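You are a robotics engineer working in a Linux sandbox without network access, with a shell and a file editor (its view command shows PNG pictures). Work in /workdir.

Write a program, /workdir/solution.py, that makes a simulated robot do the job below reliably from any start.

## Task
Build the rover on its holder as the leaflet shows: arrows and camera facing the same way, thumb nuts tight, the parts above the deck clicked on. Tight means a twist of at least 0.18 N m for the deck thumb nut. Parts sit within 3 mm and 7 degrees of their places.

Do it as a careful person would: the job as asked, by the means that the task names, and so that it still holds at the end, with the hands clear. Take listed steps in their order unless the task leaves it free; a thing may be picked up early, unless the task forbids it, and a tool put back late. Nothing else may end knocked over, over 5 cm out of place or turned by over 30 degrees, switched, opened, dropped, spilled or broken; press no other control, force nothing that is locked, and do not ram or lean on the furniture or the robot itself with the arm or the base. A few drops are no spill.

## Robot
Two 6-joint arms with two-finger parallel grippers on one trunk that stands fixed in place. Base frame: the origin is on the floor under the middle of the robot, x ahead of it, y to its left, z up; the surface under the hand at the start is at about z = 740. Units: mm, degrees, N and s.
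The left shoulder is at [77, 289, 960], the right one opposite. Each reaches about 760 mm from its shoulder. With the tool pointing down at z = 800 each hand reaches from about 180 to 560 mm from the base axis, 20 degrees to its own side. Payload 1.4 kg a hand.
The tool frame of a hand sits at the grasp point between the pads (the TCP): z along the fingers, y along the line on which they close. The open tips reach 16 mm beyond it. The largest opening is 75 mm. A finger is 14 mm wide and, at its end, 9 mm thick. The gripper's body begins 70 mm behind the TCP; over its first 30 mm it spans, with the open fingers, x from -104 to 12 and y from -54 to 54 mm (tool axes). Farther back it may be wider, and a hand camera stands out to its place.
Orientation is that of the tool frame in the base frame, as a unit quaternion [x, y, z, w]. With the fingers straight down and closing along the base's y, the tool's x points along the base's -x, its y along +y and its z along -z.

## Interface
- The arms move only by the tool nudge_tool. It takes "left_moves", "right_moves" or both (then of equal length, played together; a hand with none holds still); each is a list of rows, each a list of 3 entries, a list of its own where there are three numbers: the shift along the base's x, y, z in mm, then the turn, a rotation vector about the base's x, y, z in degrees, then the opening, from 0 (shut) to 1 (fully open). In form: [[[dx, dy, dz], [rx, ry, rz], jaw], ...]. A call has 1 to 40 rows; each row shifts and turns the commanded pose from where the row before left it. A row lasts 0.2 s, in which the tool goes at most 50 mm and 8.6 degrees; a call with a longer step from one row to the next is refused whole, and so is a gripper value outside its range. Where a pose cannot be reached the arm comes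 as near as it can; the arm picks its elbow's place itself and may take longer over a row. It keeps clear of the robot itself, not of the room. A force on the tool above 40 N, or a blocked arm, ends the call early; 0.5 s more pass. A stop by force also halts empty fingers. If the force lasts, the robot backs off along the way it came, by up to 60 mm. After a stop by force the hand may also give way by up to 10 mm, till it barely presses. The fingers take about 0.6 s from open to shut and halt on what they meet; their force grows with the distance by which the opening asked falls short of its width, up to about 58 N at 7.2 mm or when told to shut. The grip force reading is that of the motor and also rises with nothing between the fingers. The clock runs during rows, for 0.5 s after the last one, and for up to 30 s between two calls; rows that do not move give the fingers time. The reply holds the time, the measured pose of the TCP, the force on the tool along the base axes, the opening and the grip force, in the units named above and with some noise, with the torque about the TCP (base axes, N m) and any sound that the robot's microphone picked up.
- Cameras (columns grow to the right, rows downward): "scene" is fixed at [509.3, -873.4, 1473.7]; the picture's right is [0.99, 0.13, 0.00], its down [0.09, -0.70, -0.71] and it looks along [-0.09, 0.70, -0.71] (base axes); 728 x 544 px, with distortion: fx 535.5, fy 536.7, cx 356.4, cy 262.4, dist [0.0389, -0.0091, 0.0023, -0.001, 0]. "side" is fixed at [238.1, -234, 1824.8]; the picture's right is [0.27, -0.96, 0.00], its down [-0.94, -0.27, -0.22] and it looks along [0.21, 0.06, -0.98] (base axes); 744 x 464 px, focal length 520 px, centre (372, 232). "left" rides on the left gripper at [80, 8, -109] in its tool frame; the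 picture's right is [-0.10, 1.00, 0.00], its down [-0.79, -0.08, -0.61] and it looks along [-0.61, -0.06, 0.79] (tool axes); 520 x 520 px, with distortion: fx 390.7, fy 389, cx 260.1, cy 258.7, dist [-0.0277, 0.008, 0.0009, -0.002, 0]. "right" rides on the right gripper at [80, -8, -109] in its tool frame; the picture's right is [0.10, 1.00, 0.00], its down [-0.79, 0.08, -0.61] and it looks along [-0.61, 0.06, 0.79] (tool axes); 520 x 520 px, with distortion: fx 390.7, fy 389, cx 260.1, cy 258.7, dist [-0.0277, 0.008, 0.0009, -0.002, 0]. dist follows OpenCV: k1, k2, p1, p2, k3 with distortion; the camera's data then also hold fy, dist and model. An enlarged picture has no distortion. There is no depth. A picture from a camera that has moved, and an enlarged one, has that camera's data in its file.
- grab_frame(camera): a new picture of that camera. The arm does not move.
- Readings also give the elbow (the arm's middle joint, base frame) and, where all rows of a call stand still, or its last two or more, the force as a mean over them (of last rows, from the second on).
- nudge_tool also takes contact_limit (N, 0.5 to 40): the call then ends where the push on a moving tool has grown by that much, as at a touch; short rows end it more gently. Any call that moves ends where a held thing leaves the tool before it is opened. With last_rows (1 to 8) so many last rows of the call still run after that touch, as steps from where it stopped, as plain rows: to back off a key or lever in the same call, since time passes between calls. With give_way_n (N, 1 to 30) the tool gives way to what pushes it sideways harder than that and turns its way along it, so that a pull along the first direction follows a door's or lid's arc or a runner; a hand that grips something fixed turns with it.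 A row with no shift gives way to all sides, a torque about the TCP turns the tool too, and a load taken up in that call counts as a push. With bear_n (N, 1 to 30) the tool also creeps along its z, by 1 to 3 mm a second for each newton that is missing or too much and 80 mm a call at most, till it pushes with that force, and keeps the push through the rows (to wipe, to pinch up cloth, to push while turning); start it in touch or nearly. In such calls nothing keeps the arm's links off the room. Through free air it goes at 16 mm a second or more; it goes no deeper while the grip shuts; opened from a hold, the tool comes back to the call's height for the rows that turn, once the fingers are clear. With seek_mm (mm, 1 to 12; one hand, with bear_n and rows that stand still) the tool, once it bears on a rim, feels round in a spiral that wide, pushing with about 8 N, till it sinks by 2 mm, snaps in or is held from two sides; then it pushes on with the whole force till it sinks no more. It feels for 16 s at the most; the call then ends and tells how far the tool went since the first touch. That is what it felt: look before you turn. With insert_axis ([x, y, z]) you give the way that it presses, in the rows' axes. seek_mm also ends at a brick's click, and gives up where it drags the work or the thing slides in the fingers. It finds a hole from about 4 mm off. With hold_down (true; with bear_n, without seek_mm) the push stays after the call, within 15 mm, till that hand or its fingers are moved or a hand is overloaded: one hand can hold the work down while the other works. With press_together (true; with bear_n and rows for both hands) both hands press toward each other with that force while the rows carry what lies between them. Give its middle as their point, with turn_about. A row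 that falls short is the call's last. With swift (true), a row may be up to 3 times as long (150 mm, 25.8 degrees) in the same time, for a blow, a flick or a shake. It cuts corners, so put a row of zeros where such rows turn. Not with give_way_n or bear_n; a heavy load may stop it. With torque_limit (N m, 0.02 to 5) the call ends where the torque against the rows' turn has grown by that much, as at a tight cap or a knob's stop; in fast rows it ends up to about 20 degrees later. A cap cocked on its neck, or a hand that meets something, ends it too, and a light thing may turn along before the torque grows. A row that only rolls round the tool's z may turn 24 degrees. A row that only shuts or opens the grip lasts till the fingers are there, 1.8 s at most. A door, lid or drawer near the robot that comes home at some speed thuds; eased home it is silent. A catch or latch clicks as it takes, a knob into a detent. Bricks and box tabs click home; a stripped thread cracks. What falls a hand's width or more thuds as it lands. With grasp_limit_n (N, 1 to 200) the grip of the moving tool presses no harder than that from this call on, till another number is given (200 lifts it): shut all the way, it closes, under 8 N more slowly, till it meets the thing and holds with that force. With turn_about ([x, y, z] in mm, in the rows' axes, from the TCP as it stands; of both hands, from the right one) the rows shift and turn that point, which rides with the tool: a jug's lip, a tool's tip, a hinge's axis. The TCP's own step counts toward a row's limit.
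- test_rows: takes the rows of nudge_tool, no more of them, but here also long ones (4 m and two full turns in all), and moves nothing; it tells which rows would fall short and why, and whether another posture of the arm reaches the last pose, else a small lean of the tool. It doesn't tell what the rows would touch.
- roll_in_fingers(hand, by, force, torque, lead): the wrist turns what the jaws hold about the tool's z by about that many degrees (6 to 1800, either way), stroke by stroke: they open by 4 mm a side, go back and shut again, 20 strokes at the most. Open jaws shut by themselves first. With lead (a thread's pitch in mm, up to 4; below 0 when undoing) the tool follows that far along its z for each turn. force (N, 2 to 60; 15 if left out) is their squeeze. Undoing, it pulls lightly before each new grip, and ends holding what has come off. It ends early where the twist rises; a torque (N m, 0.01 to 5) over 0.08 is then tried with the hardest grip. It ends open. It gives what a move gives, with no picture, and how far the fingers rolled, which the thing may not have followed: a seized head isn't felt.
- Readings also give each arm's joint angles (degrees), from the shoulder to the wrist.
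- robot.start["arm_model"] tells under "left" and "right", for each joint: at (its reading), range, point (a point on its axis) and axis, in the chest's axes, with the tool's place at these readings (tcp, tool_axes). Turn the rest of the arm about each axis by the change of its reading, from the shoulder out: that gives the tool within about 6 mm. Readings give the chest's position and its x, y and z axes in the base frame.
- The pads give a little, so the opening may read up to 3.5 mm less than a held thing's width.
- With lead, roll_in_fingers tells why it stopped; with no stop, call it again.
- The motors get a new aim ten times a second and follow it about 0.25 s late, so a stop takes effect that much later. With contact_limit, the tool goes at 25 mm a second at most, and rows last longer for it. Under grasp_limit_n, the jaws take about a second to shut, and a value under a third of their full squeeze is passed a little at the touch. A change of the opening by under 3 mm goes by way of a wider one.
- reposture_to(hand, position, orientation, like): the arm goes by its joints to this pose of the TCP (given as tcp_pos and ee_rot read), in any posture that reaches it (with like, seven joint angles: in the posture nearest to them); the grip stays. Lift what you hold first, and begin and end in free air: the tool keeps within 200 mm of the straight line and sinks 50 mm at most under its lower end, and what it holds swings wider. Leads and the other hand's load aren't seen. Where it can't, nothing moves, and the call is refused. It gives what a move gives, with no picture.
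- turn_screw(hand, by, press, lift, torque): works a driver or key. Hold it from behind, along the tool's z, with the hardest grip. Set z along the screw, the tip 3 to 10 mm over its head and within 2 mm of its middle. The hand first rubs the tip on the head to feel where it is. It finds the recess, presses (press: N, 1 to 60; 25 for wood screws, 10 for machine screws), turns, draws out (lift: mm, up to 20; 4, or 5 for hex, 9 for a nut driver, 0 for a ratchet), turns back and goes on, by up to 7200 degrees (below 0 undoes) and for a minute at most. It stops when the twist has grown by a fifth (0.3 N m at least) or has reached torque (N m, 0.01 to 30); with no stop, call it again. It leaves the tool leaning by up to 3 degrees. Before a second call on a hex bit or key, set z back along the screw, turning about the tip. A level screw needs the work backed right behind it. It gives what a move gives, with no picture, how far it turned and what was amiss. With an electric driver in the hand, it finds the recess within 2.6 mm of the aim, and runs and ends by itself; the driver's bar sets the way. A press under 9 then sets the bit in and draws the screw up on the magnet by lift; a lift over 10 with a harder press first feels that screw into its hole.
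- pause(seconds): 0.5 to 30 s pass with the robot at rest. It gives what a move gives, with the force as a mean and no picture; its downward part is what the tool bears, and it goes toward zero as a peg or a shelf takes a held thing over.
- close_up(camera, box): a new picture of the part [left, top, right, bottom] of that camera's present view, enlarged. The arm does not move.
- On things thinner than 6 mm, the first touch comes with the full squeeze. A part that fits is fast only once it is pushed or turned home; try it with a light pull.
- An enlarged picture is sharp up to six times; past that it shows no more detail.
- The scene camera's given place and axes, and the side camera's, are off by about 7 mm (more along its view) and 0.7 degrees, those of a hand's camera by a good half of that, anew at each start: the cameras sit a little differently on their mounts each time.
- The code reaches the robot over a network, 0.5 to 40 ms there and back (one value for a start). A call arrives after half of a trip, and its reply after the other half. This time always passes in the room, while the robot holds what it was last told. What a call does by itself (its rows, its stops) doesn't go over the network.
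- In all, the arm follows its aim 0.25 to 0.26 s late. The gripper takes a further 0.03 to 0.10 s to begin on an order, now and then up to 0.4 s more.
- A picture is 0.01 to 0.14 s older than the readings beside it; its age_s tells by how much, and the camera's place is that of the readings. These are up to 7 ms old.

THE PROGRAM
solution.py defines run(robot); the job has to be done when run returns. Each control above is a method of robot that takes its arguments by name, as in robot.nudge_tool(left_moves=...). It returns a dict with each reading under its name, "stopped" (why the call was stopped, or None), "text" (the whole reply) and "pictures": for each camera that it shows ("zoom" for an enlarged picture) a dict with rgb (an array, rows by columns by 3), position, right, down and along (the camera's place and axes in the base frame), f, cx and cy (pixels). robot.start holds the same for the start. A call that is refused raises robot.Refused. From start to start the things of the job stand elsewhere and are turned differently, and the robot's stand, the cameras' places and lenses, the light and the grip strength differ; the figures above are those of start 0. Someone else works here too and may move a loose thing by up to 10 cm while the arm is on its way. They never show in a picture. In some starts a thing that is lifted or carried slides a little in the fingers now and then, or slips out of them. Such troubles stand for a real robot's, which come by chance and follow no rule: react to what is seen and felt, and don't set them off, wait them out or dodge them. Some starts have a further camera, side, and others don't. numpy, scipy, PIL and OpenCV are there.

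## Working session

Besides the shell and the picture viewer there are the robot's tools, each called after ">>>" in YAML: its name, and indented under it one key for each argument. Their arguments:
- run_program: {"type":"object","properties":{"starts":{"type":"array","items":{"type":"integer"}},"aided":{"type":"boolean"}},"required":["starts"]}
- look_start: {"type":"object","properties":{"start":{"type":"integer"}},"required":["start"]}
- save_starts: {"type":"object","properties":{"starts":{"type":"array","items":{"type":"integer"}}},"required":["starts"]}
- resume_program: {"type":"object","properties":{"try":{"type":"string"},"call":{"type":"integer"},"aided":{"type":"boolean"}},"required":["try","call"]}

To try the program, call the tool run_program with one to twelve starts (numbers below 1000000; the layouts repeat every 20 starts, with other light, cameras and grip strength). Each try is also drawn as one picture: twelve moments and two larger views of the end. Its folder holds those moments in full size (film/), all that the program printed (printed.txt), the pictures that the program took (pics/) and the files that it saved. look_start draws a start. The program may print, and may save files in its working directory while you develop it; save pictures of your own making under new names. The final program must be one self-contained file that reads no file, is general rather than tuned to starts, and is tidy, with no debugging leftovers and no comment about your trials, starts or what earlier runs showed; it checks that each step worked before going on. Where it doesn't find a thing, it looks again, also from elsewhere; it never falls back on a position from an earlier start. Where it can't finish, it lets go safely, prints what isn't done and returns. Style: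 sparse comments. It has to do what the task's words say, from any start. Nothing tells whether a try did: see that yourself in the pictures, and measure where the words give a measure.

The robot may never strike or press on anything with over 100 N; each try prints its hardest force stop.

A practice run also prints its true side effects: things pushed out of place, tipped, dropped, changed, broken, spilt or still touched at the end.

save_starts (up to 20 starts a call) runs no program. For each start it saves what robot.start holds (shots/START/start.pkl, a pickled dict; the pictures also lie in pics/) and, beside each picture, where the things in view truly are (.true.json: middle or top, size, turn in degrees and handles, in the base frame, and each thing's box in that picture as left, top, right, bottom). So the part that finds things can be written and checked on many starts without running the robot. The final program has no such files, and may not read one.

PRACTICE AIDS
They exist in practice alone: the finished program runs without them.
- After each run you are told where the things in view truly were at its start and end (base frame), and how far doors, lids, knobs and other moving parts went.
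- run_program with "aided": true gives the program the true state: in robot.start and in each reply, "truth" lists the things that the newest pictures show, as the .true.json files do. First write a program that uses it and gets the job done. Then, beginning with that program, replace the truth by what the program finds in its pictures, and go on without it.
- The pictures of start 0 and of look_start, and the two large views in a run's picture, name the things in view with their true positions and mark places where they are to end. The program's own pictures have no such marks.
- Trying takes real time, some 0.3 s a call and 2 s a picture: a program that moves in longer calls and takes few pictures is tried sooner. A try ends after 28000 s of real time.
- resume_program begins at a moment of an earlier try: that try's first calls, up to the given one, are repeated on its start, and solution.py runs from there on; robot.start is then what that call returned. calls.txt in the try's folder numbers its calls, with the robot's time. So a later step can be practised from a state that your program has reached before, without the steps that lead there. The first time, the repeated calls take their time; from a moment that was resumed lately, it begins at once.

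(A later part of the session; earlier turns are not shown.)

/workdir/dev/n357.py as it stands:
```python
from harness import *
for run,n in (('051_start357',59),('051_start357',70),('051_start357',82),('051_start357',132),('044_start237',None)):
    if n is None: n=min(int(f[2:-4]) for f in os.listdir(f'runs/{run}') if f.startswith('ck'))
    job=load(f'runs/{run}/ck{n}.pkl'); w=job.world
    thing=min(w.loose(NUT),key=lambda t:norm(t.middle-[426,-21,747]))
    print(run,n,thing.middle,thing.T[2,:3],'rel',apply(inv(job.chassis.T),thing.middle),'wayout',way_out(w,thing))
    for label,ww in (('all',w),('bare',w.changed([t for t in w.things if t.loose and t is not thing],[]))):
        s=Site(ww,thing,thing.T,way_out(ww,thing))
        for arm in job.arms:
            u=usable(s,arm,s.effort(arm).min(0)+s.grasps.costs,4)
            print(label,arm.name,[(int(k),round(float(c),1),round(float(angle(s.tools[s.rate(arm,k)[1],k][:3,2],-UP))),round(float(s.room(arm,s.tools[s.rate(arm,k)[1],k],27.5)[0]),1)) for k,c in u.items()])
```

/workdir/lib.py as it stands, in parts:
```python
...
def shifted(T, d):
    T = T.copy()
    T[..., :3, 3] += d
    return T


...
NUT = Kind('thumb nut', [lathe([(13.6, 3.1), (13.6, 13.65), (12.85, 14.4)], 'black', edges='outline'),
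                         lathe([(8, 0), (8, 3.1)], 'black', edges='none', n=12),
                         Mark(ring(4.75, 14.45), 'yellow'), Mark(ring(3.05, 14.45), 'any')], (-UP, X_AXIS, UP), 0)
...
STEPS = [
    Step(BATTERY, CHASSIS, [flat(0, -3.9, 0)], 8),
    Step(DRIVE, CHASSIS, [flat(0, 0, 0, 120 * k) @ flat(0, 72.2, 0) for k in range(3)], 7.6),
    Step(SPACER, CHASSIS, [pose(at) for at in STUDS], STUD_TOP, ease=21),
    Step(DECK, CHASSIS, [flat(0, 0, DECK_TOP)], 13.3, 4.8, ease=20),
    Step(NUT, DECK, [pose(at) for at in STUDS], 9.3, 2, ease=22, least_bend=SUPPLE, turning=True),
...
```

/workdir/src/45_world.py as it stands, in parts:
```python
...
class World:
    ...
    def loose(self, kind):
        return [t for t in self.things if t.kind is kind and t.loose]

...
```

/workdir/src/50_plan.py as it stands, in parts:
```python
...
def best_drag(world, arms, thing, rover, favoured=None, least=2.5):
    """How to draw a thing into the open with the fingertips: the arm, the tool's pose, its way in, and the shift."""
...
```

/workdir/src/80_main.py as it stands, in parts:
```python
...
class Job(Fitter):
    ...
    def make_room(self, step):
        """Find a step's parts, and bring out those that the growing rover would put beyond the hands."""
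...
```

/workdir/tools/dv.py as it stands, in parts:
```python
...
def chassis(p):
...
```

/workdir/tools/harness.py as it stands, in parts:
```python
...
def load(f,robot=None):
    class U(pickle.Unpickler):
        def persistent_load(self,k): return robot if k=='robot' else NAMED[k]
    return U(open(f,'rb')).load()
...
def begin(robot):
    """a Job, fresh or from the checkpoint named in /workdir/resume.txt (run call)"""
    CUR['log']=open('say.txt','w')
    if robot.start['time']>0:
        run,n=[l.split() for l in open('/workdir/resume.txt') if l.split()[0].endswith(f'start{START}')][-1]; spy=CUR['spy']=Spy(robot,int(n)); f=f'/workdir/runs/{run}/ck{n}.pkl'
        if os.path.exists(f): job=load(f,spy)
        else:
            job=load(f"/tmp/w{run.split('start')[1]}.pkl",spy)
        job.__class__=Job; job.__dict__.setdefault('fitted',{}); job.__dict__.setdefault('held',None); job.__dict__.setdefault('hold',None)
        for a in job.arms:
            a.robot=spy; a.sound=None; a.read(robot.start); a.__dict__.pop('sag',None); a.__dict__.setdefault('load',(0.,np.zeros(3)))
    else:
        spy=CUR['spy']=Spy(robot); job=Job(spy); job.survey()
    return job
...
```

```bash
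cd /workdir; cat src/70_skills.py src/65_seek.py src/55_steps.py
```

```text
# ---------------------------------------------------------------- taking and leaving things

LIGHT = 2.5
THIN = 8.0


def centred(hold, grasp):
    """The nearest pose in the hand that the closed fingers allow."""
    off = pose_twist(hold @ grasp)
    return twist_pose(off * [1, 0, 1, 0, 1, 0]) @ inv(grasp)


def close(A, B, shift, turn):
    off = pose_twist(inv(A) @ B)
    return norm(off[:3]) < shift and norm(off[3:]) < turn


class Handler(Seeker):
    def approach(self, move):
        """Bring the open hand over the thing and look; gives the move as it can be made from there."""
        arm, thing = move.arm, move.thing
        self.use(arm)
        for _ in range(3):
            arm.jaw = min(move.opening + 10, SPAN)
            above = standoff(self.world, thing.T @ move.grasp, move.way_in, arm.jaw)
            if not self.travel(arm, arm.nearest_joints(above[None])[0]):
                break
            self.locate(arm, thing)
            better = best_move([arm], Site(self.world, thing, thing.T, way_out(self.world, thing), above), move.end)
            if better is None:
                break
            move = better
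            if close(above, standoff(self.world, thing.T @ move.grasp, move.way_in, arm.jaw), 22, 18):
                return move
        thing.fail(thing.T @ move.grasp)
        return None

    def reach(self, move):
        """Lower the fingers round the thing; tells whether they stand well."""
        arm, thing = move.arm, move.thing
        arm.jaw = move.opening
        for tolerance, shares in ((0, (1, 0.75, 0.48)), (1, (0.36, 0)), (1.3, [0]), (1.8, [0]), (2.3, [0])):
            path = [shifted(thing.T @ move.grasp, share * move.way_in) for share in shares]
            arm.glide(path, 25 if tolerance else 50)
            if arm.held_off(path[-1]):
                say('held off', arm.tool[:3, 3] - path[-1][:3, 3])
                return False
            view, others = self.look(arm, None if tolerance else thing.middle), self.world.bodies(thing.middle, 110, [thing])
            level = ramp(unit(thing.middle - view.T[:3, 3])[2], -0.5, -0.1)
            prior = information(thing.T, (3, 3, 3 * level + 1.5), (1, 1, 2), about=thing.shape.centre)
            fit = refine(view, thing.shape, thing.T, prior, grounded(thing.kind, thing.T), others, (12, 8, 5, 4, 3, 2.5))
            off = pose_twist(inv(arm.tool) @ fit.T @ move.grasp)
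            say('at grasp', off, fit.found, fit.match, fit.T[2, 3] - grounded(thing.kind, fit.T)[2, 3], view=view, item=(thing.shape, fit.T))
            if fit.found < 0.35 or fit.match < 0.4 or tolerance and off[2] > 7:
                return False
            thing.T = fit.T
            if np.all(np.abs(off) < tolerance * np.array([2, 2.2, 2, 2.5, 5, 2.5])):
                return True
        return False

    def grip(self, move):
        """Close the fingers on the thing; tells whether the hand has it."""
        move = self.approach(move)
        if move is None:
            return False
        arm, thing = move.arm, move.thing
        if self.reach(move):
            self.hold = self.sure_hold = centred(inv(arm.tool) @ thing.T, move.grasp)
            arm.set_jaw(move.width - 0.5, 0)
            say('closed', arm.gap - move.width)
            if -4.5 < arm.gap - move.width < 3:
                self.held, self.move = thing, move
                arm.load = (WEIGHTS.get(thing.kind, 0.15), apply(self.hold, thing.shape.centre))
                return True
            arm.set_jaw(move.opening)
        thing.fail(thing.T @ move.grasp)
        arm.glide([shifted(arm.tool, move.way_in)])
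        return False

    def take(self, move):
        """Pick the thing up; tells whether the hand has it."""
        if not self.grip(move):
            return False
        self.active.glide([shifted(self.active.tool, shift) for shift in self.move.start.way_out], hold=0)
        self.check_grip()
        return True

    def drag(self, thing):
        """Draw a thing that no hand can take into the open; tells whether that could be done."""
        plan = best_drag(self.world, self.arms, thing, self.chassis.T)
        for _ in range(3):
            if plan is None:
                return False
            arm, tool, way_in, shift = plan
            self.use(arm)
            arm.jaw, above, before = 0.0, standoff(self.world, tool, way_in, 0), thing.middle
            say('== drag', thing.kind.name, thing.middle, arm.name, arm.rough_joints(tool), plan[3], arm.robot.t)
            self.travel(arm, arm.nearest_joints(above[None])[0])
            self.locate(arm, thing)
            plan = best_drag(self.world, [arm], thing, self.chassis.T, tool)
            if plan and close(above, standoff(self.world, plan[1], plan[2], 0), 25, 20):
                break
            if norm(thing.middle - before) < 5:
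                plan = arm, shifted(tool, thing.middle - before), way_in, shift
                break
            plan = plan or best_drag(self.world, self.arms, thing, self.chassis.T)
        else:
            return False
        self.draw(thing, *plan)
        return True

    def draw(self, thing, arm, tool, way_in, shift):
        """Press the shut fingertips on the thing and slide it along."""
        arm.glide([shifted(tool, share * way_in) for share in (1, 0.4)], 40)
        if not arm.held_off(shifted(tool, 0.4 * way_in)):
            before = thing.middle
            self.world.refit(self.look(arm, before), thing, 8)
            tool = shifted(tool, thing.middle - before)
            arm.glide([shifted(tool, 4 * UP), shifted(tool, -2 * UP)], 20)
            say('pressed', arm.tool[:3, 3] - tool[:3, 3], view=self.look(arm), item=(thing.shape, thing.T))
        if not arm.stopped and arm.tool[2, 3] < tool[2, 3] + 7.5:
            path = drag_path(arm, arm.tool, shift[None], np.linspace(0, 1, 2 + int(norm(shift) / 5))[1:])[:, 0]
            arm.rub(path, apply(path, [[0, 0, 16]])[:, 0], 3.5)
            moved = apply(arm.tool, [0, 0, 16]) - apply(tool, [0, 0, 16])
            say('dragged', moved, shift)
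            thing.T = shifted(thing.T, moved * [1, 1, 0] * (1 if moved[2] > -5 else 0.6))
        arm.glide([shifted(arm.tool, way_in), standoff(self.world, arm.tool, way_in, 0)])
        thing.failures, thing.misses = thing.failures + [tool], 0
        self.locate(arm, thing)

    def check_grip(self):
        """Fingers that have closed in have lost the thing, or have it by a thinner part and must still set it down."""
        arm, thing = self.active, self.held
        thing.T = arm.tool @ self.hold
        if arm.gap > self.move.width - 6:
            return
        self.dropped.add(thing.kind)
        self.move.width = arm.gap
        say('closed in', arm.gap)
        if arm.gap > THIN:
            arm.glide([shifted(arm.tool, HOVER * UP)])
            self.check_grip()
            self.put_down(planned=False)
        elif arm.gap > 2:
            arm.set_jaw(THIN + 4)
        self.held, arm.load = None, NO_LOAD
        raise self.lose(thing)

    def carry(self, T):
        """Bring the held thing to a pose, or as near to it as the arm can."""
        arm = self.active
        self.travel(arm, arm.nearest_joints((T @ inv(self.hold))[None])[0])
        self.check_grip()

    def lower(self, goal, heights, speed):
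        """Move the held thing straight through some heights over its goal; gives its offset from that."""
        self.active.glide([shifted(goal, z * UP) @ inv(self.hold) for z in heights], speed, point=goal[:3, 3])
        self.check_grip()
        off = np.r_[self.held.T[:3, 3] - goal[:3, 3], pose_twist(inv(goal) @ self.held.T)[3:]]
        say('   at', off)
        return off

    def measure_hold(self, view):
        """Find how the thing sits in the fingers now; tells whether the view showed that."""
        arm, thing, grasp = self.active, self.held, self.move.grasp
        tool, others = arm.tool, self.world.bodies(thing.middle, 60, [thing])

        def pulled(hold, sideways=3.0, tilt=5.0):
            T, across = tool @ centred(hold, grasp), unit(np.cross(tool[:3, 1], UP))
            axes = np.c_[across, tool[:3, 1], np.cross(across, tool[:3, 1])]
            prior = information(T, (sideways, 0.6, 3), (0.6, tilt, 0.8), axes, apply(grasp, [0, 0, 9]))
            return refine(view, thing.shape, tool @ hold, prior, T, others, (10, 7, 5, 4, 3, 2.5))

        fit = pulled(self.sure_hold, *((0.6, 0.5) if thing.shape.radius < 30 else (3, 1.2 if thing.kind is DRIVE else 0.6)))
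        if fit.found < 0.75:
            turns = pose((0, 0, 9)) @ pose(R=spin(1, np.arange(-48, 49, 6))) @ pose((0, 0, -9))
            poses = slide(view, thing.shape, tool @ turns @ self.hold, 14, level=False)[:4] if fit.found < 0.62 else []
            other = max((pulled(hold) for hold in [self.hold] + [inv(tool) @ T for T in poses]), key=lambda f: f.found)
            if other.found > max(fit.found + 0.12, 0.5):
                say('slid', fit.found, pose_twist(inv(tool) @ fit.T @ grasp))
                fit, self.sure_hold = other, inv(tool) @ other.T
        say('hold', pose_twist(inv(tool) @ fit.T @ grasp), fit.found, fit.match, fit.seen, view=view, item=(thing.shape, fit.T))
        if fit.found > 0.35:
            self.hold, thing.T = inv(tool) @ fit.T, fit.T
        return fit.found > 0.35

    def as_held(self):
        """The grasp that the hand really has."""
        return Grasps(self.held.kind, [inv(self.hold)], [self.move.width], [0])

    def open_hand(self):
        arm = self.active
        arm.load = NO_LOAD
        arm.relax(LIGHT * arm.clicked)
        arm.set_jaw(self.move.release)
        self.held = None

    def let_go(self):
        self.open_hand()
        self.active.glide([shifted(self.active.tool, self.move.way_back)])

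    def put_down(self, planned=True):
        """Leave the held thing on the table: where the move meant it to go if that can be, else at the nearest free place."""
        arm, thing, move = self.active, self.held, self.move
        for _ in range(3):
            if not planned:
                site = resting_site(self.world, arm, thing, self.chassis.T, self.as_held())
                if site is None:
                    raise Unfinished(f'there is no place to put the {thing.kind.name} down')
                move.end_at(site, 0, inv(self.hold))
            before = self.hold
            self.carry(shifted(move.goal, 30 * UP))
            self.measure_hold(self.look(arm))
            planned = close(before, self.hold, 6, 6)
            if planned:
                break
        self.lower(move.goal, (16, -7), 30)
        self.let_go()
        thing.T, thing.misses = pose(np.r_[thing.T[:2, 3], move.goal[2, 3]], move.goal[:3, :3]), 0


# ---------------------------------------------------------------- finding things again

class Lost(Exception):
    """A part is not where it was thought to be."""

    def __init__(self, thing):
        super().__init__(f'a {thing.kind.name} is not where it was')
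        self.thing = thing


class Seeker(Surveyor):
    @property
    def plate(self):
        return self.fitted.get((DECK, 0), self.chassis)

    def look(self, arm, point=None):
        """A view; for a point near the rover, the arm's place is corrected by where the view shows the rover."""
        shot = Shot(arm)
        view = shot.view()
        if point is None or norm((point - self.plate.middle)[:2]) > 190:
            return view
        seen = self.sight(view, self.plate, pose(point), 0.5)
        if seen is None:
            return view
        arm.drift = arm.drift + point - seen[:3, 3]
        return shot.view()

    def sight(self, view, base, goal, least=0.3):
        """The goal as this arm must reach for it, going by where the view shows its base."""
        others = self.world.bodies(base.middle, 60, [base])
        prior = information(base.T, (3, 3, 2), (0.4, 0.4, 0.6), about=apply(inv(base.T), goal[:3, 3]))
        fit = refine(view, base.shape, base.T, prior, blockers=others, reaches=(12, 9, 6, 4, 3, 2.5), count=500)
        if fit.found < least + 0.15 and fit.seen > 0.05:
            T = slide(view, base.shape, [base.T], 9, others)[0]
            other = refine(view, base.shape, T, prior, base.T, others, (9, 6, 4, 3, 2.5), 500)
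            fit = max(fit, other, key=lambda f: f.found)
        say('base', pose_twist(inv(goal) @ fit.T @ inv(base.T) @ goal), fit.found, fit.seen, view=view, item=(base.shape, fit.T))
        return fit.T @ inv(base.T) @ goal if fit.found > least and fit.seen > 0.05 else None

    def peer(self, point, distance, count):
        """Views of a point from some different sides."""
        for arm in sorted(self.arms, key=lambda a: norm(a.home[:3, 3] - point) - 150 * (a is self.active)):
            choices = arm.vantages(point, distance, slants=(10, 25, 40, 52), rise=13)
            choices = choices[arm.tool_at(choices)[:, 2, 3] > TABLE + 0.4 * distance]
            if len(choices) and len(choices := self.roomy(arm, choices)):
                for q in spread(choices, count, arm.q):
                    self.travel(arm, q)
                    yield self.look(arm, point)
                return

    def check_rover(self):
        if all(self.sight(view, self.plate, self.plate.T) is None for view in self.peer(self.plate.middle, 300, 4)):
            raise Unfinished('the rover is no longer on its holder')

    def lose(self, thing):
        self.world.things.remove(thing)
        if clearance(thing.kind, thing.T) > 9 or thing.failures:
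            self.dropped.add(thing.kind)
        return Lost(thing)

    def may_topple(self, kind):
        return kind in self.dropped or kind not in (NUT, BOARD)

    def still_there(self, view, thing):
        """Correct a thing's pose by a view; tells whether it may be near where it was thought to be."""
        fit = self.world.refit(view, thing, 16)
        if confirming(fit) or fit.seen <= 0.25 and fit.wooden <= 0.7:
            return True
        floor = TABLE + max(clearance(thing.kind, grounded(thing.kind, thing.T)), 0)
        others = self.world.bodies(thing.middle, 130, [thing])
        other = search(view, thing.kind, thing.middle, 30, others, self.may_topple(thing.kind) or thing.failures, floor)
        say('search', other.found, other.match, other.seen, view=view, item=(thing.shape, other.T))
        if convincing(other):
            thing.T = other.T
        return convincing(other) or not (fit.seen > 0.45 or fit.wooden > 0.7 or thing.misses)

    def locate(self, arm, thing):
        """Look at a thing and at its neighbours."""
        view = self.look(arm, thing.middle)
        if not self.still_there(view, thing):
            raise self.lose(thing)
        self.world.review(view, [t for t in self.world.near(thing.middle, 70, [thing]) if t.loose or t.kind is REST])

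    def find_lens(self, thing):
        """The camera looks much alike from front and back: view it from several sides until one way round clearly wins."""
        poses, others, lead = [thing.T, thing.T @ flat(0, 0, 0, 180)], self.world.bodies(thing.middle, 110, [thing]), 0
        for view in self.peer(thing.middle, 230, 5):
            fits = [settle(view, CAMERA, slide(view, thing.shape, [grounded(CAMERA, T)], 14, others)[0], others) for T in poses]
            lead += (fits[0].score - fits[1].score) * any(map(confirming, fits))
            say('lens', fits[0].score, fits[1].score, view=view, item=(thing.shape, fits[0].T))
            if abs(lead) > 0.25:
                break
        thing.T = poses[int(lead < 0)]

    def hunting_views(self, kind, last):
        """Views of ever less likely places for a missing part."""
        if last is not None:
            yield from self.peer(np.r_[last[:2], TABLE], 340, 3)
        for shift in (-10, 8):
            doubts = [spot for spot in self.world.doubts if spot[2][kind.colour] > 0.12]
            for place, _, _ in sorted(doubts, key=lambda spot: -spot[2][kind.colour])[:5]:
                yield from self.peer(np.r_[place, TABLE], 240, 1)
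            for arm in self.arms:
                yield from (shot.view() for shot in self.sweep(arm, shift))
            for way in range(shift, 360 + shift, 60):
                yield from self.peer(apply(self.chassis.T, spin(2, way) @ [110, 0, -28]), 280, 1)

    def steady(self, thing):
        """Tells whether closer views keep a part at one place: from afar, a shadow or a gap can look like a fallen part."""
        moved = 0
        for view in self.peer(thing.middle, 240, 3):
            before = thing.middle
            if not self.still_there(view, thing):
                return False
            moved = norm(thing.middle - before)
            if moved < 12:
                break
        return moved < 12

    def hunt(self, kind, count, last=None):
        """Look round until so many loose parts of the kind are known; tells whether they are."""
        world, views = self.world, []
        for view in self.hunting_views(kind, last):
            views.append(view)
            known = world.loose(kind)
            say('hunt', kind.name, view=view)
            world.review(view, [t for t in world.near(view.T[:3, 3], 400) if t.loose], [kind] * self.may_topple(kind))
            if kind is DECK:
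                world.find_plate(views[-3:], DECK)
            elif kind in self.dropped and len(world.loose(kind)) < count:
                world.notice_aloft(view, kind, self.plate)
            for thing in world.loose(kind):
                if thing not in known and kind.posture(thing.T) and not self.steady(thing):
                    say('mirage', kind.name, thing.middle)
                    world.things.remove(thing)
            if len(world.loose(kind)) >= count:
                return True
        return False


# ---------------------------------------------------------------- the leaflet's steps

class Step:
    """Where the parts of a kind sit on their base, how deep they go in, and how far they have sunk once they are surely in."""

    def __init__(self, kind, base, seats, depth, drop=3.5, **limits):
        self.kind, self.base, self.seats, self.depth, self.entered = kind, base, seats, depth, depth - drop
        self.hover, self.limits = depth + 22, {'steepest': 50, 'ease': 32, 'care': 1.4, **limits}
        self.gauged = kind not in (BATTERY, DRIVE, DECK)

    def site(self, world, thing, T, **options):
        return Site(world, thing, T, [(self.depth + 12) * UP], **self.limits, **options)


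STEPS = [
    Step(BATTERY, CHASSIS, [flat(0, -3.9, 0)], 8),
    Step(DRIVE, CHASSIS, [flat(0, 0, 0, 120 * k) @ flat(0, 72.2, 0) for k in range(3)], 7.6),
    Step(SPACER, CHASSIS, [pose(at) for at in STUDS], STUD_TOP, ease=21),
    Step(DECK, CHASSIS, [flat(0, 0, DECK_TOP)], 13.3, 4.8, ease=20),
    Step(NUT, DECK, [pose(at) for at in STUDS], 9.3, 2, ease=22, least_bend=SUPPLE, turning=True),
    Step(BUTTON, DECK, [flat(*BUTTON_PEG, 0)], 10, 5.5, ease=22, least_bend=SUPPLE, turning=True),
    Step(BOARD, DECK, [flat(0, 52, 4)], 7),
    Step(MAST, DECK, [flat(*MAST_PEG, 0)], 23),
    Step(CAMERA, MAST, [flat(0, 0, 86.2)], 9),
]


def choose(world, arms, step, things, seats, rover):
    """The next Move toward filling one of the seats, and the seat's number if it ends there."""
    starts = {thing: Site(world, thing, thing.T, way_out(world, thing)) for thing in things}
    ends = {(thing, k): step.site(world, thing, T) for thing in things for k, T in seats.items()}
    best, limit = (None, None), np.inf
    for (thing, k), end in ends.items():
        move = best_move(arms, starts[thing], end, limit)
        if move:
            best, limit = (move, k), move.cost
    for thing in sorted(things, key=lambda t: min(starts[t].effort(arm).min() for arm in arms)):
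        if limit < 2.2:
            break
        k = min(seats, key=lambda k: min(ends[thing, k].effort(arm).min() for arm in arms))
        move = staged_move(world, arms, thing, starts[thing], ends[thing, k], rover)
        if move and move.cost + 0.6 < limit:
            return move, None
    return best


def half_done(world, arms, step, things, seats):
    """A Move for a part that already lies on one of the seats, and that seat's number."""
    for thing, (k, seat) in itertools.product(things, seats.items()):
        offs = pose_twist(inv(seat) @ thing.T @ step.kind.twins)
        if np.any((norm(offs[:, :2]) < 6) & (offs[:, 2] > -6) & (offs[:, 2] < step.depth + 6) & (norm(offs[:, 3:]) < 15)):
            return best_move(arms, step.site(world, thing, thing.T), step.site(world, thing, seat)), k
    return None, None
```

```bash
cd /workdir; nproc; cat > dev/c357.py <<'E'
from harness import *
class R: t=0
for run,n in (('051_start357',59),('051_start357',70),('051_start357',82)):
    b=load(f'runs/{run}/ck{n}.pkl'); b.__class__=Job; w=b.world; t0=time.time()
    for a in b.arms: a.robot=R
    def take(m): b.move=m; print('TAKE',m.thing.kind.name,m.thing.middle,m.arm.name,m.cost); return True
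    def put(planned=True): b.move.thing.T=b.move.goal; print('PUT',b.move.goal[:3,3])
    def drag(th):
        r=best_drag(w,b.arms,th,b.chassis.T); print('DRAG',th.kind.name,r[3] if r else None)
        if r: th.T=shifted(th.T,r[3])
        return bool(r)
    b.take,b.put_down,b.drag=take,put,drag; b.hunt=lambda *a,**k:False
    print('---',n,[t.middle for t in w.loose(NUT)])
    b.make_room(STEPS[4]); print(time.time()-t0)
E
./py dev/c357.py; (for s in "0 1 2 3 4" "5 6 7 8 9" "10 11 12 13 14" "15 16 17 18 19"; do PYTHONPATH=/workdir:/workdir/tools OMP_NUM_THREADS=1 python3 dev/fake.py $s > "/tmp/fake_${s%% *}.txt" 2>&1 & done; wait; cat /tmp/fake_{0,5,10,15}.txt)
```

```text
2
--- 59 [array([425.76, -20.65, 747.38]), array([639.42, -21.43, 746.5 ]), array([362.06,  97.28, 747.32])]
DRAG thumb nut [-80.   0.   0.]
0 == aside thumb nut [345.8 -20.6 747.4] right 1.08 [360.0 32.0 740.0] 0
TAKE thumb nut [345.76 -20.65 747.38] right 1.0773677905937857
PUT [360.  32. 740.]
0 == aside thumb nut [639.4 -21.4 746.5] right 4.15 [336.0 -280.0 740.0] 0
TAKE thumb nut [639.42 -21.43 746.5 ] right 4.1463196353093705
PUT [ 336. -280.  740.]
8.773321151733398
--- 70 [array([383.23, -48.69, 758.63]), array([639.42, -21.43, 746.5 ]), array([362.06,  97.28, 747.32])]
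DRAG thumb nut [-77.27  20.71   0.  ]
0 == aside thumb nut [639.4 -21.4 746.5] right 4.14 [336.0 -280.0 740.0] 0
TAKE thumb nut [639.42 -21.43 746.5 ] right 4.139843378063392
PUT [ 336. -280.  740.]
4.729892253875732
--- 82 [array([639.42, -21.43, 746.5 ]), array([362.06,  97.28, 747.32]), array([426.39, -21.17, 747.22])]
DRAG thumb nut [-80.   0.   0.]
0 == aside thumb nut [346.4 -21.2 747.2] right 1.08 [360.0 32.0 740.0] 0
TAKE thumb nut [346.39 -21.17 747.22] right 1.0845385149058078
PUT [360.  32. 740.]
6.531106472015381
Traceback (most recent call last):
  File "/workdir/dev/fake.py", line 2, in <module>
    from harness import *
  File "/workdir/tools/harness.py", line 2, in <module>
    import lib
  File "/workdir/lib.py", line 7, in <module>
    import cv2
ModuleNotFoundError: No module named 'cv2'
Traceback (most recent call last):
  File "/workdir/dev/fake.py", line 2, in <module>
    from harness import *
  File "/workdir/tools/harness.py", line 2, in <module>
    import lib
  File "/workdir/lib.py", line 7, in <module>
    import cv2
ModuleNotFoundError: No module named 'cv2'
Traceback (most recent call last):
  File "/workdir/dev/fake.py", line 2, in <module>
    from harness import *
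  File "/workdir/tools/harness.py", line 2, in <module>
    import lib
  File "/workdir/lib.py", line 7, in <module>
    import cv2
ModuleNotFoundError: No module named 'cv2'
Traceback (most recent call last):
  File "/workdir/dev/fake.py", line 2, in <module>
    from harness import *
  File "/workdir/tools/harness.py", line 2, in <module>
    import lib
  File "/workdir/lib.py", line 7, in <module>
    import cv2
ModuleNotFoundError: No module named 'cv2'
```

```bash
cd /workdir; cat py; cat src/50_plan.py
```

```text
#!/bin/bash
cd /workdir; tools/build.sh; OMP_NUM_THREADS=1 OPENBLAS_NUM_THREADS=1 PYTHONPATH=$PYTHONPATH:/workdir/tools:/workdir exec python3 "$@"
# ---------------------------------------------------------------- planning

STEEPEST = 64.0
HOVER = 38.0
SUPPLE = 44.0
EASY = 3.5
EYE = np.array([80.0, 0, -109, 1])


@functools.lru_cache(maxsize=None)
def field(shape):
    return Field(shape, *((1.0, 16) if shape is FINGER else (3.0, 45) if shape.radius > 80 else (1.5, 24)))


def in_frames(T, X):
    return (X.astype(np.float32) - T[:, None, :3, 3].astype(np.float32)) @ T[:, :3, :3].astype(np.float32)


def hand_room(T, gaps, fine, coarse):
    """How far the hand at the poses T is from the table and from points; its body counts as nearer than it is."""
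    lowest = [(T[:, 2, None, :3] * shape.points).sum(-1) + T[:, 2, 3:] - TABLE for shape in (FINGER, BODY)]
    fingers = np.minimum(lowest[0], lowest[0] - 2 * T[:, 2, 1:2] * FINGER.points[:, 1]).min(1) - np.abs(T[:, 2, 1]) * gaps / 2
    X = in_frames(T, fine)
    X[..., 1] = np.abs(X[..., 1]) - np.reshape(gaps, (-1, 1)) / 2
    fingers = np.minimum(fingers, field(FINGER)(X).min(1, initial=15))
    body = np.minimum(lowest[1].min(1) + 3, field(BODY)(in_frames(T, coarse)).min(1, initial=42))
    return np.minimum(fingers, body / 2 - 2)


def link_room(arm, q, points):
    """The same for the wrist and the forearm."""
    joints = chain(arm.side, q)[0][:, 2:5]
    X = np.concatenate([np.linspace(joints[:, 0], joints[:, 1], 6, axis=1), joints[:, 2:]], 1)
    distance = np.minimum(cKDTree(points).query(X, distance_upper_bound=120)[0], X[..., 2] - TABLE)
    return (distance.min(1) - 50) / 2


class Grasps:
    """Tool poses in a kind's frame: one row for each of its twins, one column for each sort of grasp."""

    def __init__(self, kind, poses, widths, costs):
        self.poses, self.widths, self.costs = kind.twins[:, None] @ np.array(poses), np.array(widths), np.array(costs)


@functools.lru_cache(maxsize=None)
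def grasps_of(kind):
    poses, widths, costs = [], [], []
    depths = ((9, 0, 0), (12.5, 0.35, 0)) + ((15.5, 1.6, 3.75),) * (kind is not BUTTON)
    for point, axis, width, cost in PINCHES[kind]:
        start = np.c_[np.roll(axis, -1), axis, np.roll(axis, 1)]
        for flip in (0, 180) if kind.period in (180, 360) else (0,):
            for depth, extra, first in depths:
                for R in start @ spin(1, np.arange(first, 360, 7.5)) @ spin(2, flip):
                    poses.append(pose(point - depth * R[:, 2], R))
                    widths.append(width)
                    costs.append(cost + extra)
    poses, widths, own = np.array(poses), np.array(widths), kind.shape.cloud(4)
    X = in_frames(poses, own)
    body = field(BODY)(X).min(1)
    X[..., 1] = np.abs(X[..., 1]) - widths[:, None] / 2
    room = np.where(X[..., 1] > 1, field(FINGER)(X), 20).min(1)
    keep = (room > 2.5) & (body > 8)
    return Grasps(kind, poses[keep], widths[keep], (costs + 0.8 * ramp(-room, -8, -2.5) ** 2)[keep])


def effort(arm, tools, rise=HOVER, steepest=STEEPEST, ease=45.0, care=0.6, least_bend=0):
    """The cost of tool poses by their slant, a stretched elbow and the joints' ends; infinite out of reach."""
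    slant = np.arccos(np.clip(-tools[..., 2, 2], -1, 1)) / DEG
    cost = np.full(slant.shape, np.inf)
    able = slant < steepest
    low, high = (arm.rough_joints(shifted(tools[able], lift * UP)) for lift in (0, rise))
    spare, bend = np.minimum(leeway(low), leeway(high)), np.minimum(low[:, 2], high[:, 2])
    strain = ramp(-spare, -12, 0) ** 2 + 1.5 * ramp(-bend, -64, -27) ** 2 + 2.5 * ramp(-low[:, 2], -42, -28) ** 2
    blind = tools[able][:, 0] @ [56, 0, -76, 1] < 185
    cost[able] = np.where((spare > 1.5) & (bend > least_bend), (slant[able] / ease) ** 2 + care * strain + blind, np.inf)
    return cost


def blindness(world, thing, T, tools):
    """The cost of tool poses from which the camera sees a thing on the table hidden, or too flatly to tell its distance."""
    middle, eyes = apply(T, thing.shape.centre), (tools.reshape(-1, 4, 4) @ EYE)[:, :3]
    X, normals, _ = thing.shape.skin(thing.shape.radius / 5)
    X = apply(T, X[normals @ T[2, :3] > 0.5])
    X, over = X[::1 + len(X) // 7], np.nonzero(eyes[:, 2] > TABLE)[0]
    hidden = np.zeros((len(X), len(eyes)), bool)
    for shape, place in world.bodies(middle, 110, [thing]):
        local = apply(inv(place), eyes[over])
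        hidden[:, over] |= [shape.hides(point, local, 2.0) for point in apply(inv(place), X + 2.5 * UP)]
    return (4 * ramp(hidden.mean(0), 0.3, 1) + 0.6 * ramp(angle(eyes - middle, UP), 66, 84)).reshape(tools.shape[:-2])


def standoff(world, tool, way, gap):
    """The pose to look from before going in by a way; farther back where the hand would be close to something."""
    points = world.points(tool[:3, 3], 400, 7)
    shifts = np.array([k * way + lift * UP for k, lift in ((1, 20), (1.7, 6), (1, 45), (2.4, 6), (1.8, 45), (3.2, 6))])
    path = pose(tool[:3, 3] + np.linspace(way, shifts, 4)[1:], tool[:3, :3])
    rooms = hand_room(path.reshape(-1, 4, 4), gap, points, points).reshape(3, -1)
    return path[-1, np.argmax(np.minimum(rooms[-1], 11) + 3 * np.minimum(rooms.min(0), 3) - 0.2 * np.arange(len(shifts)))]


def turned_from(tool, tools):
    """From 0 for tools that point as this one does, to 1 from about 25 degrees on."""
    return ramp(3 - np.sum(tool[:3, :3] * tools[..., :3, :3], (-2, -1)), 0, 0.2)


def resembles(tool, tools):
    return (norm(tools[..., :3, 3] - tool[:3, 3]) < 12) & (turned_from(tool, tools) < 0.75)


class Site:
    """A thing at a pose where it is to be taken or left, and the room that the hand has there."""

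    def __init__(self, world, thing, T, way_out=(HOVER * UP,), favoured=None, grasps=None, turning=False, **limits):
        self.thing, self.T, self.way_out = thing, T, np.array(way_out)
        self.favoured, self.turning, self.limits = favoured, turning, limits
        self.grasps = grasps or grasps_of(thing.kind)
        self.least = 0.3 if grasps else 1.5
        self.tools, middle = T @ self.grasps.poses, apply(T, thing.shape.centre)
        self.fine, self.coarse = world.points(middle, 125, 5, [thing]), world.points(middle, 420, 12, [thing])
        self.with_own = np.vstack([self.fine, apply(T, thing.shape.cloud(5))])
        self.blind = 0 if grasps or clearance(thing.kind, T) > 22 else blindness(world, thing, T, self.tools)
        self.efforts, self.rated = {}, {}

    def effort(self, arm):
        if arm not in self.efforts:
            cost = effort(arm, self.tools, self.way_out[-1, 2], **self.limits) + self.blind
            if self.turning:
                ahead = np.cumprod([np.roll(cost < np.inf, k, 0) for k in range(17)], 0).sum(0)
                cost += np.where(ahead > 3, 1.6 * ramp(-ahead, -17, -3) ** 2, np.inf)
            cost += sum(0.7 * resembles(tool, self.tools) for tool in self.thing.failures)
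            if self.favoured is not None:
                cost += 0.4 * turned_from(self.favoured, self.tools)
            self.efforts[arm] = cost
        return self.efforts[arm]

    def rate(self, arm, sort):
        """The cheapest use of one sort of grasp here: cost, twin, opening, and the way by which the empty hand comes."""
        if (arm, sort) not in self.rated:
            base, best = self.effort(arm)[:, sort], (np.inf, 0, 0, None)
            for twin in np.argsort(base):
                if base[twin] >= best[0] - 0.05:
                    break
                room, opening, way = self.room(arm, self.tools[twin, sort], self.grasps.widths[sort])
                cost = base[twin] + 1.5 * ramp(-room, -8, 0) ** 2
                if room > self.least and cost < best[0]:
                    best = (cost, twin, opening, way)
            self.rated[arm, sort] = best
        return self.rated[arm, sort]

    def room(self, arm, tool, width):
        shut = hand_room(tool[None], width, self.fine, self.coarse)[0]
        best = (-np.inf, 0, None)
        if shut < self.least:
            return best
        path = np.vstack([np.linspace(a, b, 4)[1:] for a, b in zip([np.zeros(3), *self.way_out], self.way_out)])
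        shut = min(shut, hand_room(pose(tool[:3, 3] + path, tool[:3, :3]), width, self.fine, self.coarse).min(),
                   link_room(arm, arm.rough_joints(tool[None]), np.vstack([CHEST[:1], self.coarse]))[0])
        for spare, way in itertools.product((17, 9), (HOVER * UP, -HOVER * tool[:3, 2])):
            opening = min(width + spare, SPAN)
            tools = pose(tool[:3, 3] + np.linspace(0, 1, 5)[:, None] * way, tool[:3, :3])
            room = min(shut, hand_room(tools, opening, self.with_own, self.coarse).min())
            if room > best[0] + 0.5 and leeway(arm.rough_joints(tools[-1])) > 0.5:
                best = (room, opening, way)
            if best[0] >= min(shut, 6.5):
                break
        return best


class Move:
    """One way to take a thing from one site and leave it at another with the same grasp."""

    def __init__(self, arm, sort, start, end):
        self.arm, self.thing, self.start, self.end = arm, start.thing, start, end
        self.cost, twin, self.opening, self.way_in = start.rate(arm, sort)
        self.grasp, self.width = start.grasps.poses[twin, sort], start.grasps.widths[sort]
        if self.cost < np.inf:
            self.cost += start.grasps.costs[sort] + self.end_at(end, sort, self.grasp)

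    def end_at(self, site, sort, grasp):
        """Leave the thing at this site, if the hand has room there; gives the cost."""
        cost, twin, release, way_back = site.rate(self.arm, sort)
        if cost < np.inf:
            self.end, self.goal, self.release, self.way_back = site, site.tools[twin, sort] @ inv(grasp), release, way_back
        return cost


def best_move(arms, start, end, limit=np.inf):
    """The cheapest Move between two sites that costs less than the limit, if there is one."""
    base = np.array([start.effort(arm).min(0) + end.effort(arm).min(0) + start.grasps.costs for arm in arms])
    best = None
    for k, sort in zip(*np.unravel_index(np.argsort(base, None), base.shape)):
        if base[k, sort] >= limit - 0.05:
            break
        move = Move(arms[k], sort, start, end)
        if move.cost < limit:
            best, limit = move, move.cost
    return best


def taking_cost(world, arms, thing, spare=4.5):
    """The least cost of taking a thing with room to spare; up to EASY is no trouble."""
    site = Site(world, thing, thing.T, way_out(world, thing))
    site.least = spare
    return min(min(usable(site, arm, site.effort(arm).min(0) + site.grasps.costs, 3).values(), default=99) for arm in arms)


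def way_out(world, thing):
    """Shifts that take a thing off the table: straight up, else out from under what is over it first."""
    X = apply(inv(thing.T), world.points(thing.middle, thing.shape.radius + 100, 4, [thing]))
    back = thing.T[:3, :3].T

    def room(path):
        return field(thing.shape)(X - (path @ back.T)[:, None]).min(initial=20)

    least, rise = min(room(np.zeros((1, 3))), 3) - 0.1, np.linspace(4, HOVER, 9)[:, None] * UP
    if room(rise) >= least:
        return [HOVER * UP]
    for length in (10, 20, 32, 46, 62):
        ends = spin(2, np.arange(0, 360, 15))[:, :, 0] * length + 1.5 * UP
        rooms = [room(end + rise) * (room(np.linspace(0.3, 1, 5)[:, None] * end) >= least - 1.5) for end in ends]
        if max(rooms) > 5:
            return [ends[np.argmax(rooms)], ends[np.argmax(rooms)] + HOVER * UP]
    return [HOVER * UP]


def free_places(world, thing, rover):
    """Places on the open table where a thing can be put down, clear of the others and of the rover."""
    xy = GRID[::8, ::8].reshape(-1, 2)
    radius = norm((thing.shape.points - thing.shape.centre)[:, :2] if thing.T[2, 2] > 0.9 else
                  thing.shape.points - thing.shape.centre).max()
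    others = np.vstack([apply(T, shape.cloud(12))[:, :2] for shape, T in world.bodies(without=[thing])] +
                       [[spot[0]] for spot in world.doubts])
    room = np.minimum(np.minimum(cKDTree(others).query(xy)[0], norm(xy - rover[:2, 3]) - 128), on_map(world.open_table, xy))
    keep = (room > radius + 12) & (norm(xy[:, None] - SHOULDERS).min(1) < 560)
    return xy[keep], 0.5 * ramp(radius - room[keep], -45, -12) + 1.5 * ramp(-xy[keep, 0], -330, -230)


@functools.lru_cache(maxsize=None)
def slant_costs(kind, *down):
    """For each sort of grasp, the cost of its slant where the thing rests that way down on the bare table."""
    grasps, nothing = grasps_of(kind), np.zeros((0, 3))
    tools = kind.resting(np.array(down)) @ grasps.poses
    room = np.array([hand_room(row, np.minimum(grasps.widths + 9, SPAN), nothing, nothing) for row in tools])
    slants = angle(tools[..., :3, 2], -UP)
    return np.where((room > 1.5) & (slants < STEEPEST), (slants / 45) ** 2, np.inf).min(0)


def staged_move(world, arms, thing, start, seat, rover):
    """A Move to a place on the table from which the thing can go to its seat, or else one that brings it nearer to that."""
    kind, grasps, present = thing.kind, start.grasps, thing.kind.posture(thing.T)
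    places, crowding = free_places(world, thing, rover)
    direct = crowding + (norm(places - thing.middle[:2]) + norm(places - rover[:2, 3])) / 1500
    middling = crowding + np.abs(norm(places[:, None] - SHOULDERS) - 380).sum(1) / 500
    handy = present == 0 and norm(thing.middle[:2] - SHOULDERS).max() < 520
    stages = [(0, kind.downs[0], True)] + [(k, kind.downs[k], False) for k in range(present + (not handy))]
    for posture, down, onward in stages + [(0, -UP, False)] * (kind is DRIVE and present == 0):
        errand = direct if onward else middling
        order = np.argsort(errand)[:90 + 110 * (posture > 0)]
        yaws = np.arange(0, 360 if posture else kind.period or 1, 20)
        poses = pose(np.c_[places[order], 0 * order])[:, None] @ np.array([kind.resting(down, yaw=yaw) for yaw in yaws])
        base = grasps.costs + slant_costs(kind, *down)
        firsts = {arm: usable(start, arm, start.effort(arm).min(0) + base, 10) for arm in arms}
        if onward:
            nexts = {arm: usable(seat, arm, seat.effort(arm).min(0) + base, 6) for arm in arms}
        elif posture:
            base = grasps.costs + np.min([slant_costs(kind, *easier) for easier in kind.downs[:posture]], 0)
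            sorts = np.argsort(base + slant_costs(kind, *down))[:6]
            nexts = {arm: {sort: base[sort] for sort in sorts} for arm in arms}
        cost = errand[order, None] + cheapest(firsts, poses, grasps)
        if onward or posture:
            cost += cheapest(nexts, poses, grasps)
        best, limit = None, np.inf
        for tried in range(50):
            i, j = np.unravel_index(np.argmin(cost), cost.shape)
            if cost[i, j] >= limit - 0.15 or best and tried > 13:
                break
            cost[norm(places[order] - places[order[i]]) < 40] += 0.1
            cost[:, j] += 0.05
            cost[i, j] = np.inf
            site = Site(world, thing, poses[i, j])
            move = best_move(arms, start, site)
            total = errand[order[i]] + (move.cost if move else np.inf)
            if move and onward:
                total += getattr(best_move(arms, site, seat), 'cost', np.inf)
            elif move and posture:
                total += min(own + site.rate(arm, sort)[0] for arm in arms for sort, own in nexts[arm].items())
            if total < limit:
                best, limit = move, total
        if best:
            best.cost = limit + (0 if onward else 3)
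            return best
    return None


def resting_site(world, arm, thing, rover, grasps):
    """A near place on the table where a thing can be left with the grasp that the hand has, upright if that can be."""
    kind = thing.kind
    places, crowding = free_places(world, thing, rover)
    errand = crowding + norm(places - thing.middle[:2]) / 400
    order = np.argsort(errand)[:40]
    for down in kind.downs:
        poses = np.array([kind.resting(down, 0, 0, yaw) for yaw in range(0, 360, 20)])
        poses = pose(np.c_[places[order], 0 * order])[:, None] @ poses
        cost = errand[order, None] + cheapest({arm: {0: 0}}, poses, grasps)
        for i, j in list(zip(*np.unravel_index(np.argsort(cost, None), cost.shape)))[:25]:
            site = cost[i, j] < np.inf and Site(world, thing, poses[i, j], grasps=grasps)
            if site and site.rate(arm, 0)[0] < np.inf:
                return site
    return None


def usable(site, arm, base, count):
    """Some cheap sorts of grasp that work at a site, with their costs there."""
    found = {}
    for sort in np.argsort(base):
        if base[sort] == np.inf or len(found) == count:
            break
        if site.rate(arm, sort)[0] < np.inf:
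            found[sort] = site.rate(arm, sort)[0] + site.grasps.costs[sort]
    return found


def cheapest(choices, poses, grasps):
    """For each pose of a thing, the least cost of reaching it with any of the arms' chosen sorts of grasp."""
    cost = np.full(poses.shape[:-2], np.inf)
    for arm, sorts in choices.items():
        for sort, own in sorts.items():
            cost = np.minimum(cost, own + effort(arm, poses[..., None, :, :] @ grasps.poses[:, sort]).min(-1))
    return cost


def fingertip_poses(thing, others):
    """Tool poses that set the shut fingertips on top of a thing, where they touch it, and a cost for a poor place."""
    X, normals, _ = thing.shape.skin(2.5)
    X = X[(normals @ thing.T[2, :3] > 0.75) & ~thing.shape.hides(apply(inv(thing.T), thing.middle + 500 * UP), X)]
    X = apply(thing.T, X)
    support = (norm((X[:, None] - X) * [1, 1, 2]) < 6).sum(1)
    beside = np.where(others[:, 2] > X[:, 2:], norm(X[:, None, :2] - others[:, :2]), 20).min(1, initial=20)
    costs = (1.5 * (norm(X[:, :2] - thing.middle[:2]) / thing.shape.radius) ** 2 + 1.5 * ramp(-support, -15, -3) +
             4.5 * ramp(-beside, -12, 0))
    order = np.argsort(costs)
    order = order[np.sort(np.unique(np.floor(X[order] / max(thing.shape.radius / 4.5, 5)), axis=0, return_index=True)[1])[:24]]
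    way, slant, roll = (g.ravel() for g in np.meshgrid(range(0, 360, 20), (12, 28, 42, 53, 62), range(0, 360, 30)))
    R = spin(2, way) @ spin(1, 180 - slant) @ spin(2, roll)
    corners = square(7, 9, 16) @ R.transpose(0, 2, 1)
    weights = np.exp(-corners[..., 2:])
    lowest = (corners * weights).sum(1) / weights.sum(1)
    return pose(X[order, None] - lowest, R).reshape(-1, 4, 4), np.repeat(X[order], len(R), 0), np.repeat(costs[order], len(R))


def drag_shifts(world, arms, thing, rover):
    """Shifts along which a thing can slide, with a cost for ending far from the arms or close to other things."""
    X = apply(inv(thing.T), world.points(thing.middle, thing.shape.radius + 110, 5, [thing]))
    shifts = np.vstack([spin(2, np.arange(0, 360, 15))[:, :, 0] * length for length in (25, 50, 80)])
    path = np.linspace(0, 1, 7)[:, None, None] * shifts @ thing.T[:3, :3]
    gaps = field(thing.shape)(X - path[:, :, None])
    room, meeting = gaps.min(-1, initial=22), np.diff((gaps < 1).sum(-1), axis=0).max(0) > 2
    ends = thing.middle + shifts
    inland = (on_map(world.open_table, ends) > thing.shape.radius + 10) & (on_map(world.open_table, ends - shifts / 2) > 15)
    free = (room.min(0) >= np.minimum(room[0], 5) - 1.6) & inland & ~meeting
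    reaches = norm(ends[:, None, :2] - SHOULDERS)
    costs = (2 * ramp(-room[-1], -22, 0) + 2 * ramp(-norm(ends[:, :2] - rover[:2, 3]), -200, -100) +
             np.interp(reaches.min(1), (470, 630, 780), (0, 5.3, 18)) + reaches.max(1) / 200 + 2 * ramp(-ends[:, 0], -330, -230))
    for k in [k for k in np.argsort(costs) if free[k]][:8]:
        moved = Thing(thing.kind, shifted(thing.T, shifts[k]))
        costs[k] -= 1.5 * (taking_cost(world.changed([thing], [moved]), arms, moved) < EASY)
    return shifts[free], costs[free]


def drag_path(arm, tool, shifts, shares):
    """The tool's poses at some shares of each shift; a hand that is stretched out rises as it comes in."""
    tip = apply(tool, [0, 0, 16])
    outward = unit((tip - arm.home[:3, 3]) * [1, 1, 0])
    leans = np.clip(-0.25 * shifts @ outward, 0, max(65 - angle(tool[:3, 2], outward), 0))
    turns = Rotation.from_rotvec(np.outer(np.outer(shares, leans), np.cross(UP, outward)) * DEG).as_matrix()
    return pose(tip + np.multiply.outer(shares, shifts), turns.reshape(len(shares), -1, 3, 3)) @ shifted(tool, -tip)


def best_drag(world, arms, thing, rover, favoured=None, least=2.5):
    """How to draw a thing into the open with the fingertips: the arm, the tool's pose, its way in, and the shift."""
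    fine, coarse = world.points(thing.middle, 190, 5, [thing]), world.points(thing.middle, 460, 12, [thing])
    near = np.vstack([fine[norm(fine - thing.middle) < 110], apply(thing.T, thing.shape.cloud(4))])
    shifts, outcomes = drag_shifts(world, arms, thing, rover)
    tools, spots, pressing = fingertip_poses(thing, fine)
    ahead = (spots - thing.middle) @ unit(shifts).T
    top_heavy = thing.kind in (NUT, BUTTON)
    tipping = 0.4 * np.maximum(ahead + 11, 0) if top_heavy else 1.5 * ramp(ahead, -4, 3) * (thing.shape.radius < 30)
    pressing = pressing + sum(0.7 * resembles(tool, tools) for tool in thing.failures) + blindness(world, thing, thing.T, tools)
    if favoured is not None:
        pressing = pressing + 0.6 * turned_from(favoured, tools)
    best, limit = None, np.inf
    for arm in arms if len(shifts) else ():
        costs = pressing + effort(arm, tools, 22, ease=60)
        hopes = costs + (tipping + outcomes).min(1)
        order = np.argsort(hopes)[:min(np.isfinite(costs).sum(), 6000)]
        tried = 0
        for some in np.array_split(order, 1 + len(order) // 150) if len(order) else ():
            if hopes[some[0]] >= limit or tried > 24:
                break
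            rooms = hand_room(shifted(tools[some], 4.5 * UP), 0, near, coarse)
            for k in some[rooms > least][::3][:6]:
                tried += 1
                tool, ways = tools[k], np.array([24 * UP, -24 * tools[k, :3, 2] + 6 * UP])
                entries = pose(tool[:3, 3] + ways[:, None] * [[0.5], [1]], tool[:3, :3])
                way = ways[np.argmax([hand_room(entry, 0, near, coarse).min() for entry in entries])]
                path = drag_path(arm, tool, shifts, [0.15, 0.4, 0.7, 1])
                rooms = hand_room(shifted(path, 2 * UP).reshape(-1, 4, 4), 0, fine, coarse).reshape(4, -1).min(0)
                able = (rooms > least - 0.5) & (leeway(arm.rough_joints(path)).min(0) > 1)
                total = np.where(able, costs[k] + tipping[k] + outcomes + 1.5 * ramp(-rooms, -8, 0) ** 2, np.inf)
                if total.min() < limit and link_room(arm, arm.rough_joints(tool[None]), np.vstack([CHEST[:1], coarse]))[0] > 2:
                    best, limit = (arm, tool, way, shifts[np.argmin(total)]), total.min()
    return best if best or least < 1 else best_drag(world, arms, thing, rover, favoured, 0.5)


def route(world, arm, q, held=None, hold=None):
    """Joint angles that lead to q, as low as leaves room for the hand and what it holds."""
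    points = world.points(np.array([400, 0, 800]), 1000, 12, [held])
    between = arm.tool_at(np.linspace(arm.q, q, 3 + int(np.abs(q - arm.q).max() / 6)))
    ends = between[[0, -1], :3, 3]
    best = (-np.inf, None)
    for height in np.arange(ends[:, 2].min(), 1130, 20):
        up, down = (np.arange(12, height - z, 24)[:, None] * UP for z in ends[:, 2])
        across = shifted(between, np.maximum(height - between[:, 2, 3:], 0) * UP)
        tools = [shifted(between[0], d) for d in up] + list(across[1:-1]) + [shifted(between[-1], d) for d in down[::-1]]
        way = np.vstack([arm.nearest_joints(np.array(tools)), q])
        path = np.vstack([arm.q, way])
        steps = 1 + (norm(np.diff(arm.tool_at(path)[:, :3, 3], axis=0)) // 16).astype(int)
        path = np.vstack([np.linspace(a, b, n + 1)[:-1] for a, b, n in zip(path, path[1:], steps)] + [q])
        tools = arm.tool_at(path)
        near = points[cKDTree(tools[:, :3, 3]).query(points, distance_upper_bound=420)[0] < 420]
        near = np.vstack([CHEST[:1], near])
        room = np.minimum(hand_room(tools, max(arm.gap, arm.jaw), near, near), link_room(arm, path, near))
        if held:
            T = tools @ hold
            lowest = apply(T, held.shape.points)[..., 2].min(1) - TABLE
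            room = np.minimum(room, np.minimum(field(held.shape)(in_frames(T, near)).min(1), lowest) * 0.7)
        away = norm(tools[:, None, :3, 3] - ends) + np.abs(path[:, None] - path[[0, -1]]).max(-1)
        wanted = np.minimum(13, (room[[0, -1]] - 2.5 + 0.1 * away).min(1))
        margin = (room - wanted).min()
        if margin > best[0] + 0.5:
            best = (margin, way)
        if margin >= 0:
            return way
    return best[1]
```

```bash
cd /workdir; ./py dev/n357.py
```

```text
051_start357 59 [425.76 -20.65 747.38] [-0. -0.  1.] rel [-99.92 -26.13 -22.62] wayout [array([-10.  ,  17.32,   1.5 ]), array([-10.  ,  17.32,  39.5 ])]
all left []
all right []
bare left []
bare right [(75, 3.0, 22, 2.0), (76, 2.0, 30, 3.7), (123, 3.3, 26, 3.0), (124, 2.5, 34, 5.0)]
051_start357 70 [383.23 -48.69 758.63] [-0.98  0.01 -0.22] rel [-72.27 -68.91 -11.37] wayout [array([ 0.,  0., 38.])]
all left []
all right []
bare left []
bare right []
051_start357 82 [426.39 -21.17 747.22] [ 0. -0.  1.] rel [-99.39 -25.51 -22.78] wayout [array([-10.  ,  17.32,   1.5 ]), array([-10.  ,  17.32,  39.5 ])]
all left []
all right []
bare left []
bare right [(75, 2.8, 23, 2.8), (76, 1.9, 30, 4.0), (122, 5.0, 19, 2.0), (123, 3.1, 26, 3.6)]
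051_start357 132 [424.16 -30.99 742.45] [-0.34 -0.31 -0.89] rel [-89.59 -27.82 -27.55] wayout [array([-16.  ,  27.71,   1.5 ]), array([-16.  ,  27.71,  39.5 ])]
all left []
all right []
bare left []
bare right []
044_start237 59 [425.89 -16.03 747.49] [-0. -0.  1.] rel [-101.96  -24.39  -22.51] wayout [array([-5.18, 19.32,  1.5 ]), array([-5.18, 19.32, 39.5 ])]
all left []
all right [(26, 3.3, 15, 2.0), (74, 3.7, 15, 2.0), (265, 5.5, 11, 2.0)]
bare left []
bare right [(26, 3.3, 15, 2.0), (27, 1.9, 23, 1.6), (74, 3.7, 15, 2.0), (75, 1.7, 23, 4.0)]
```

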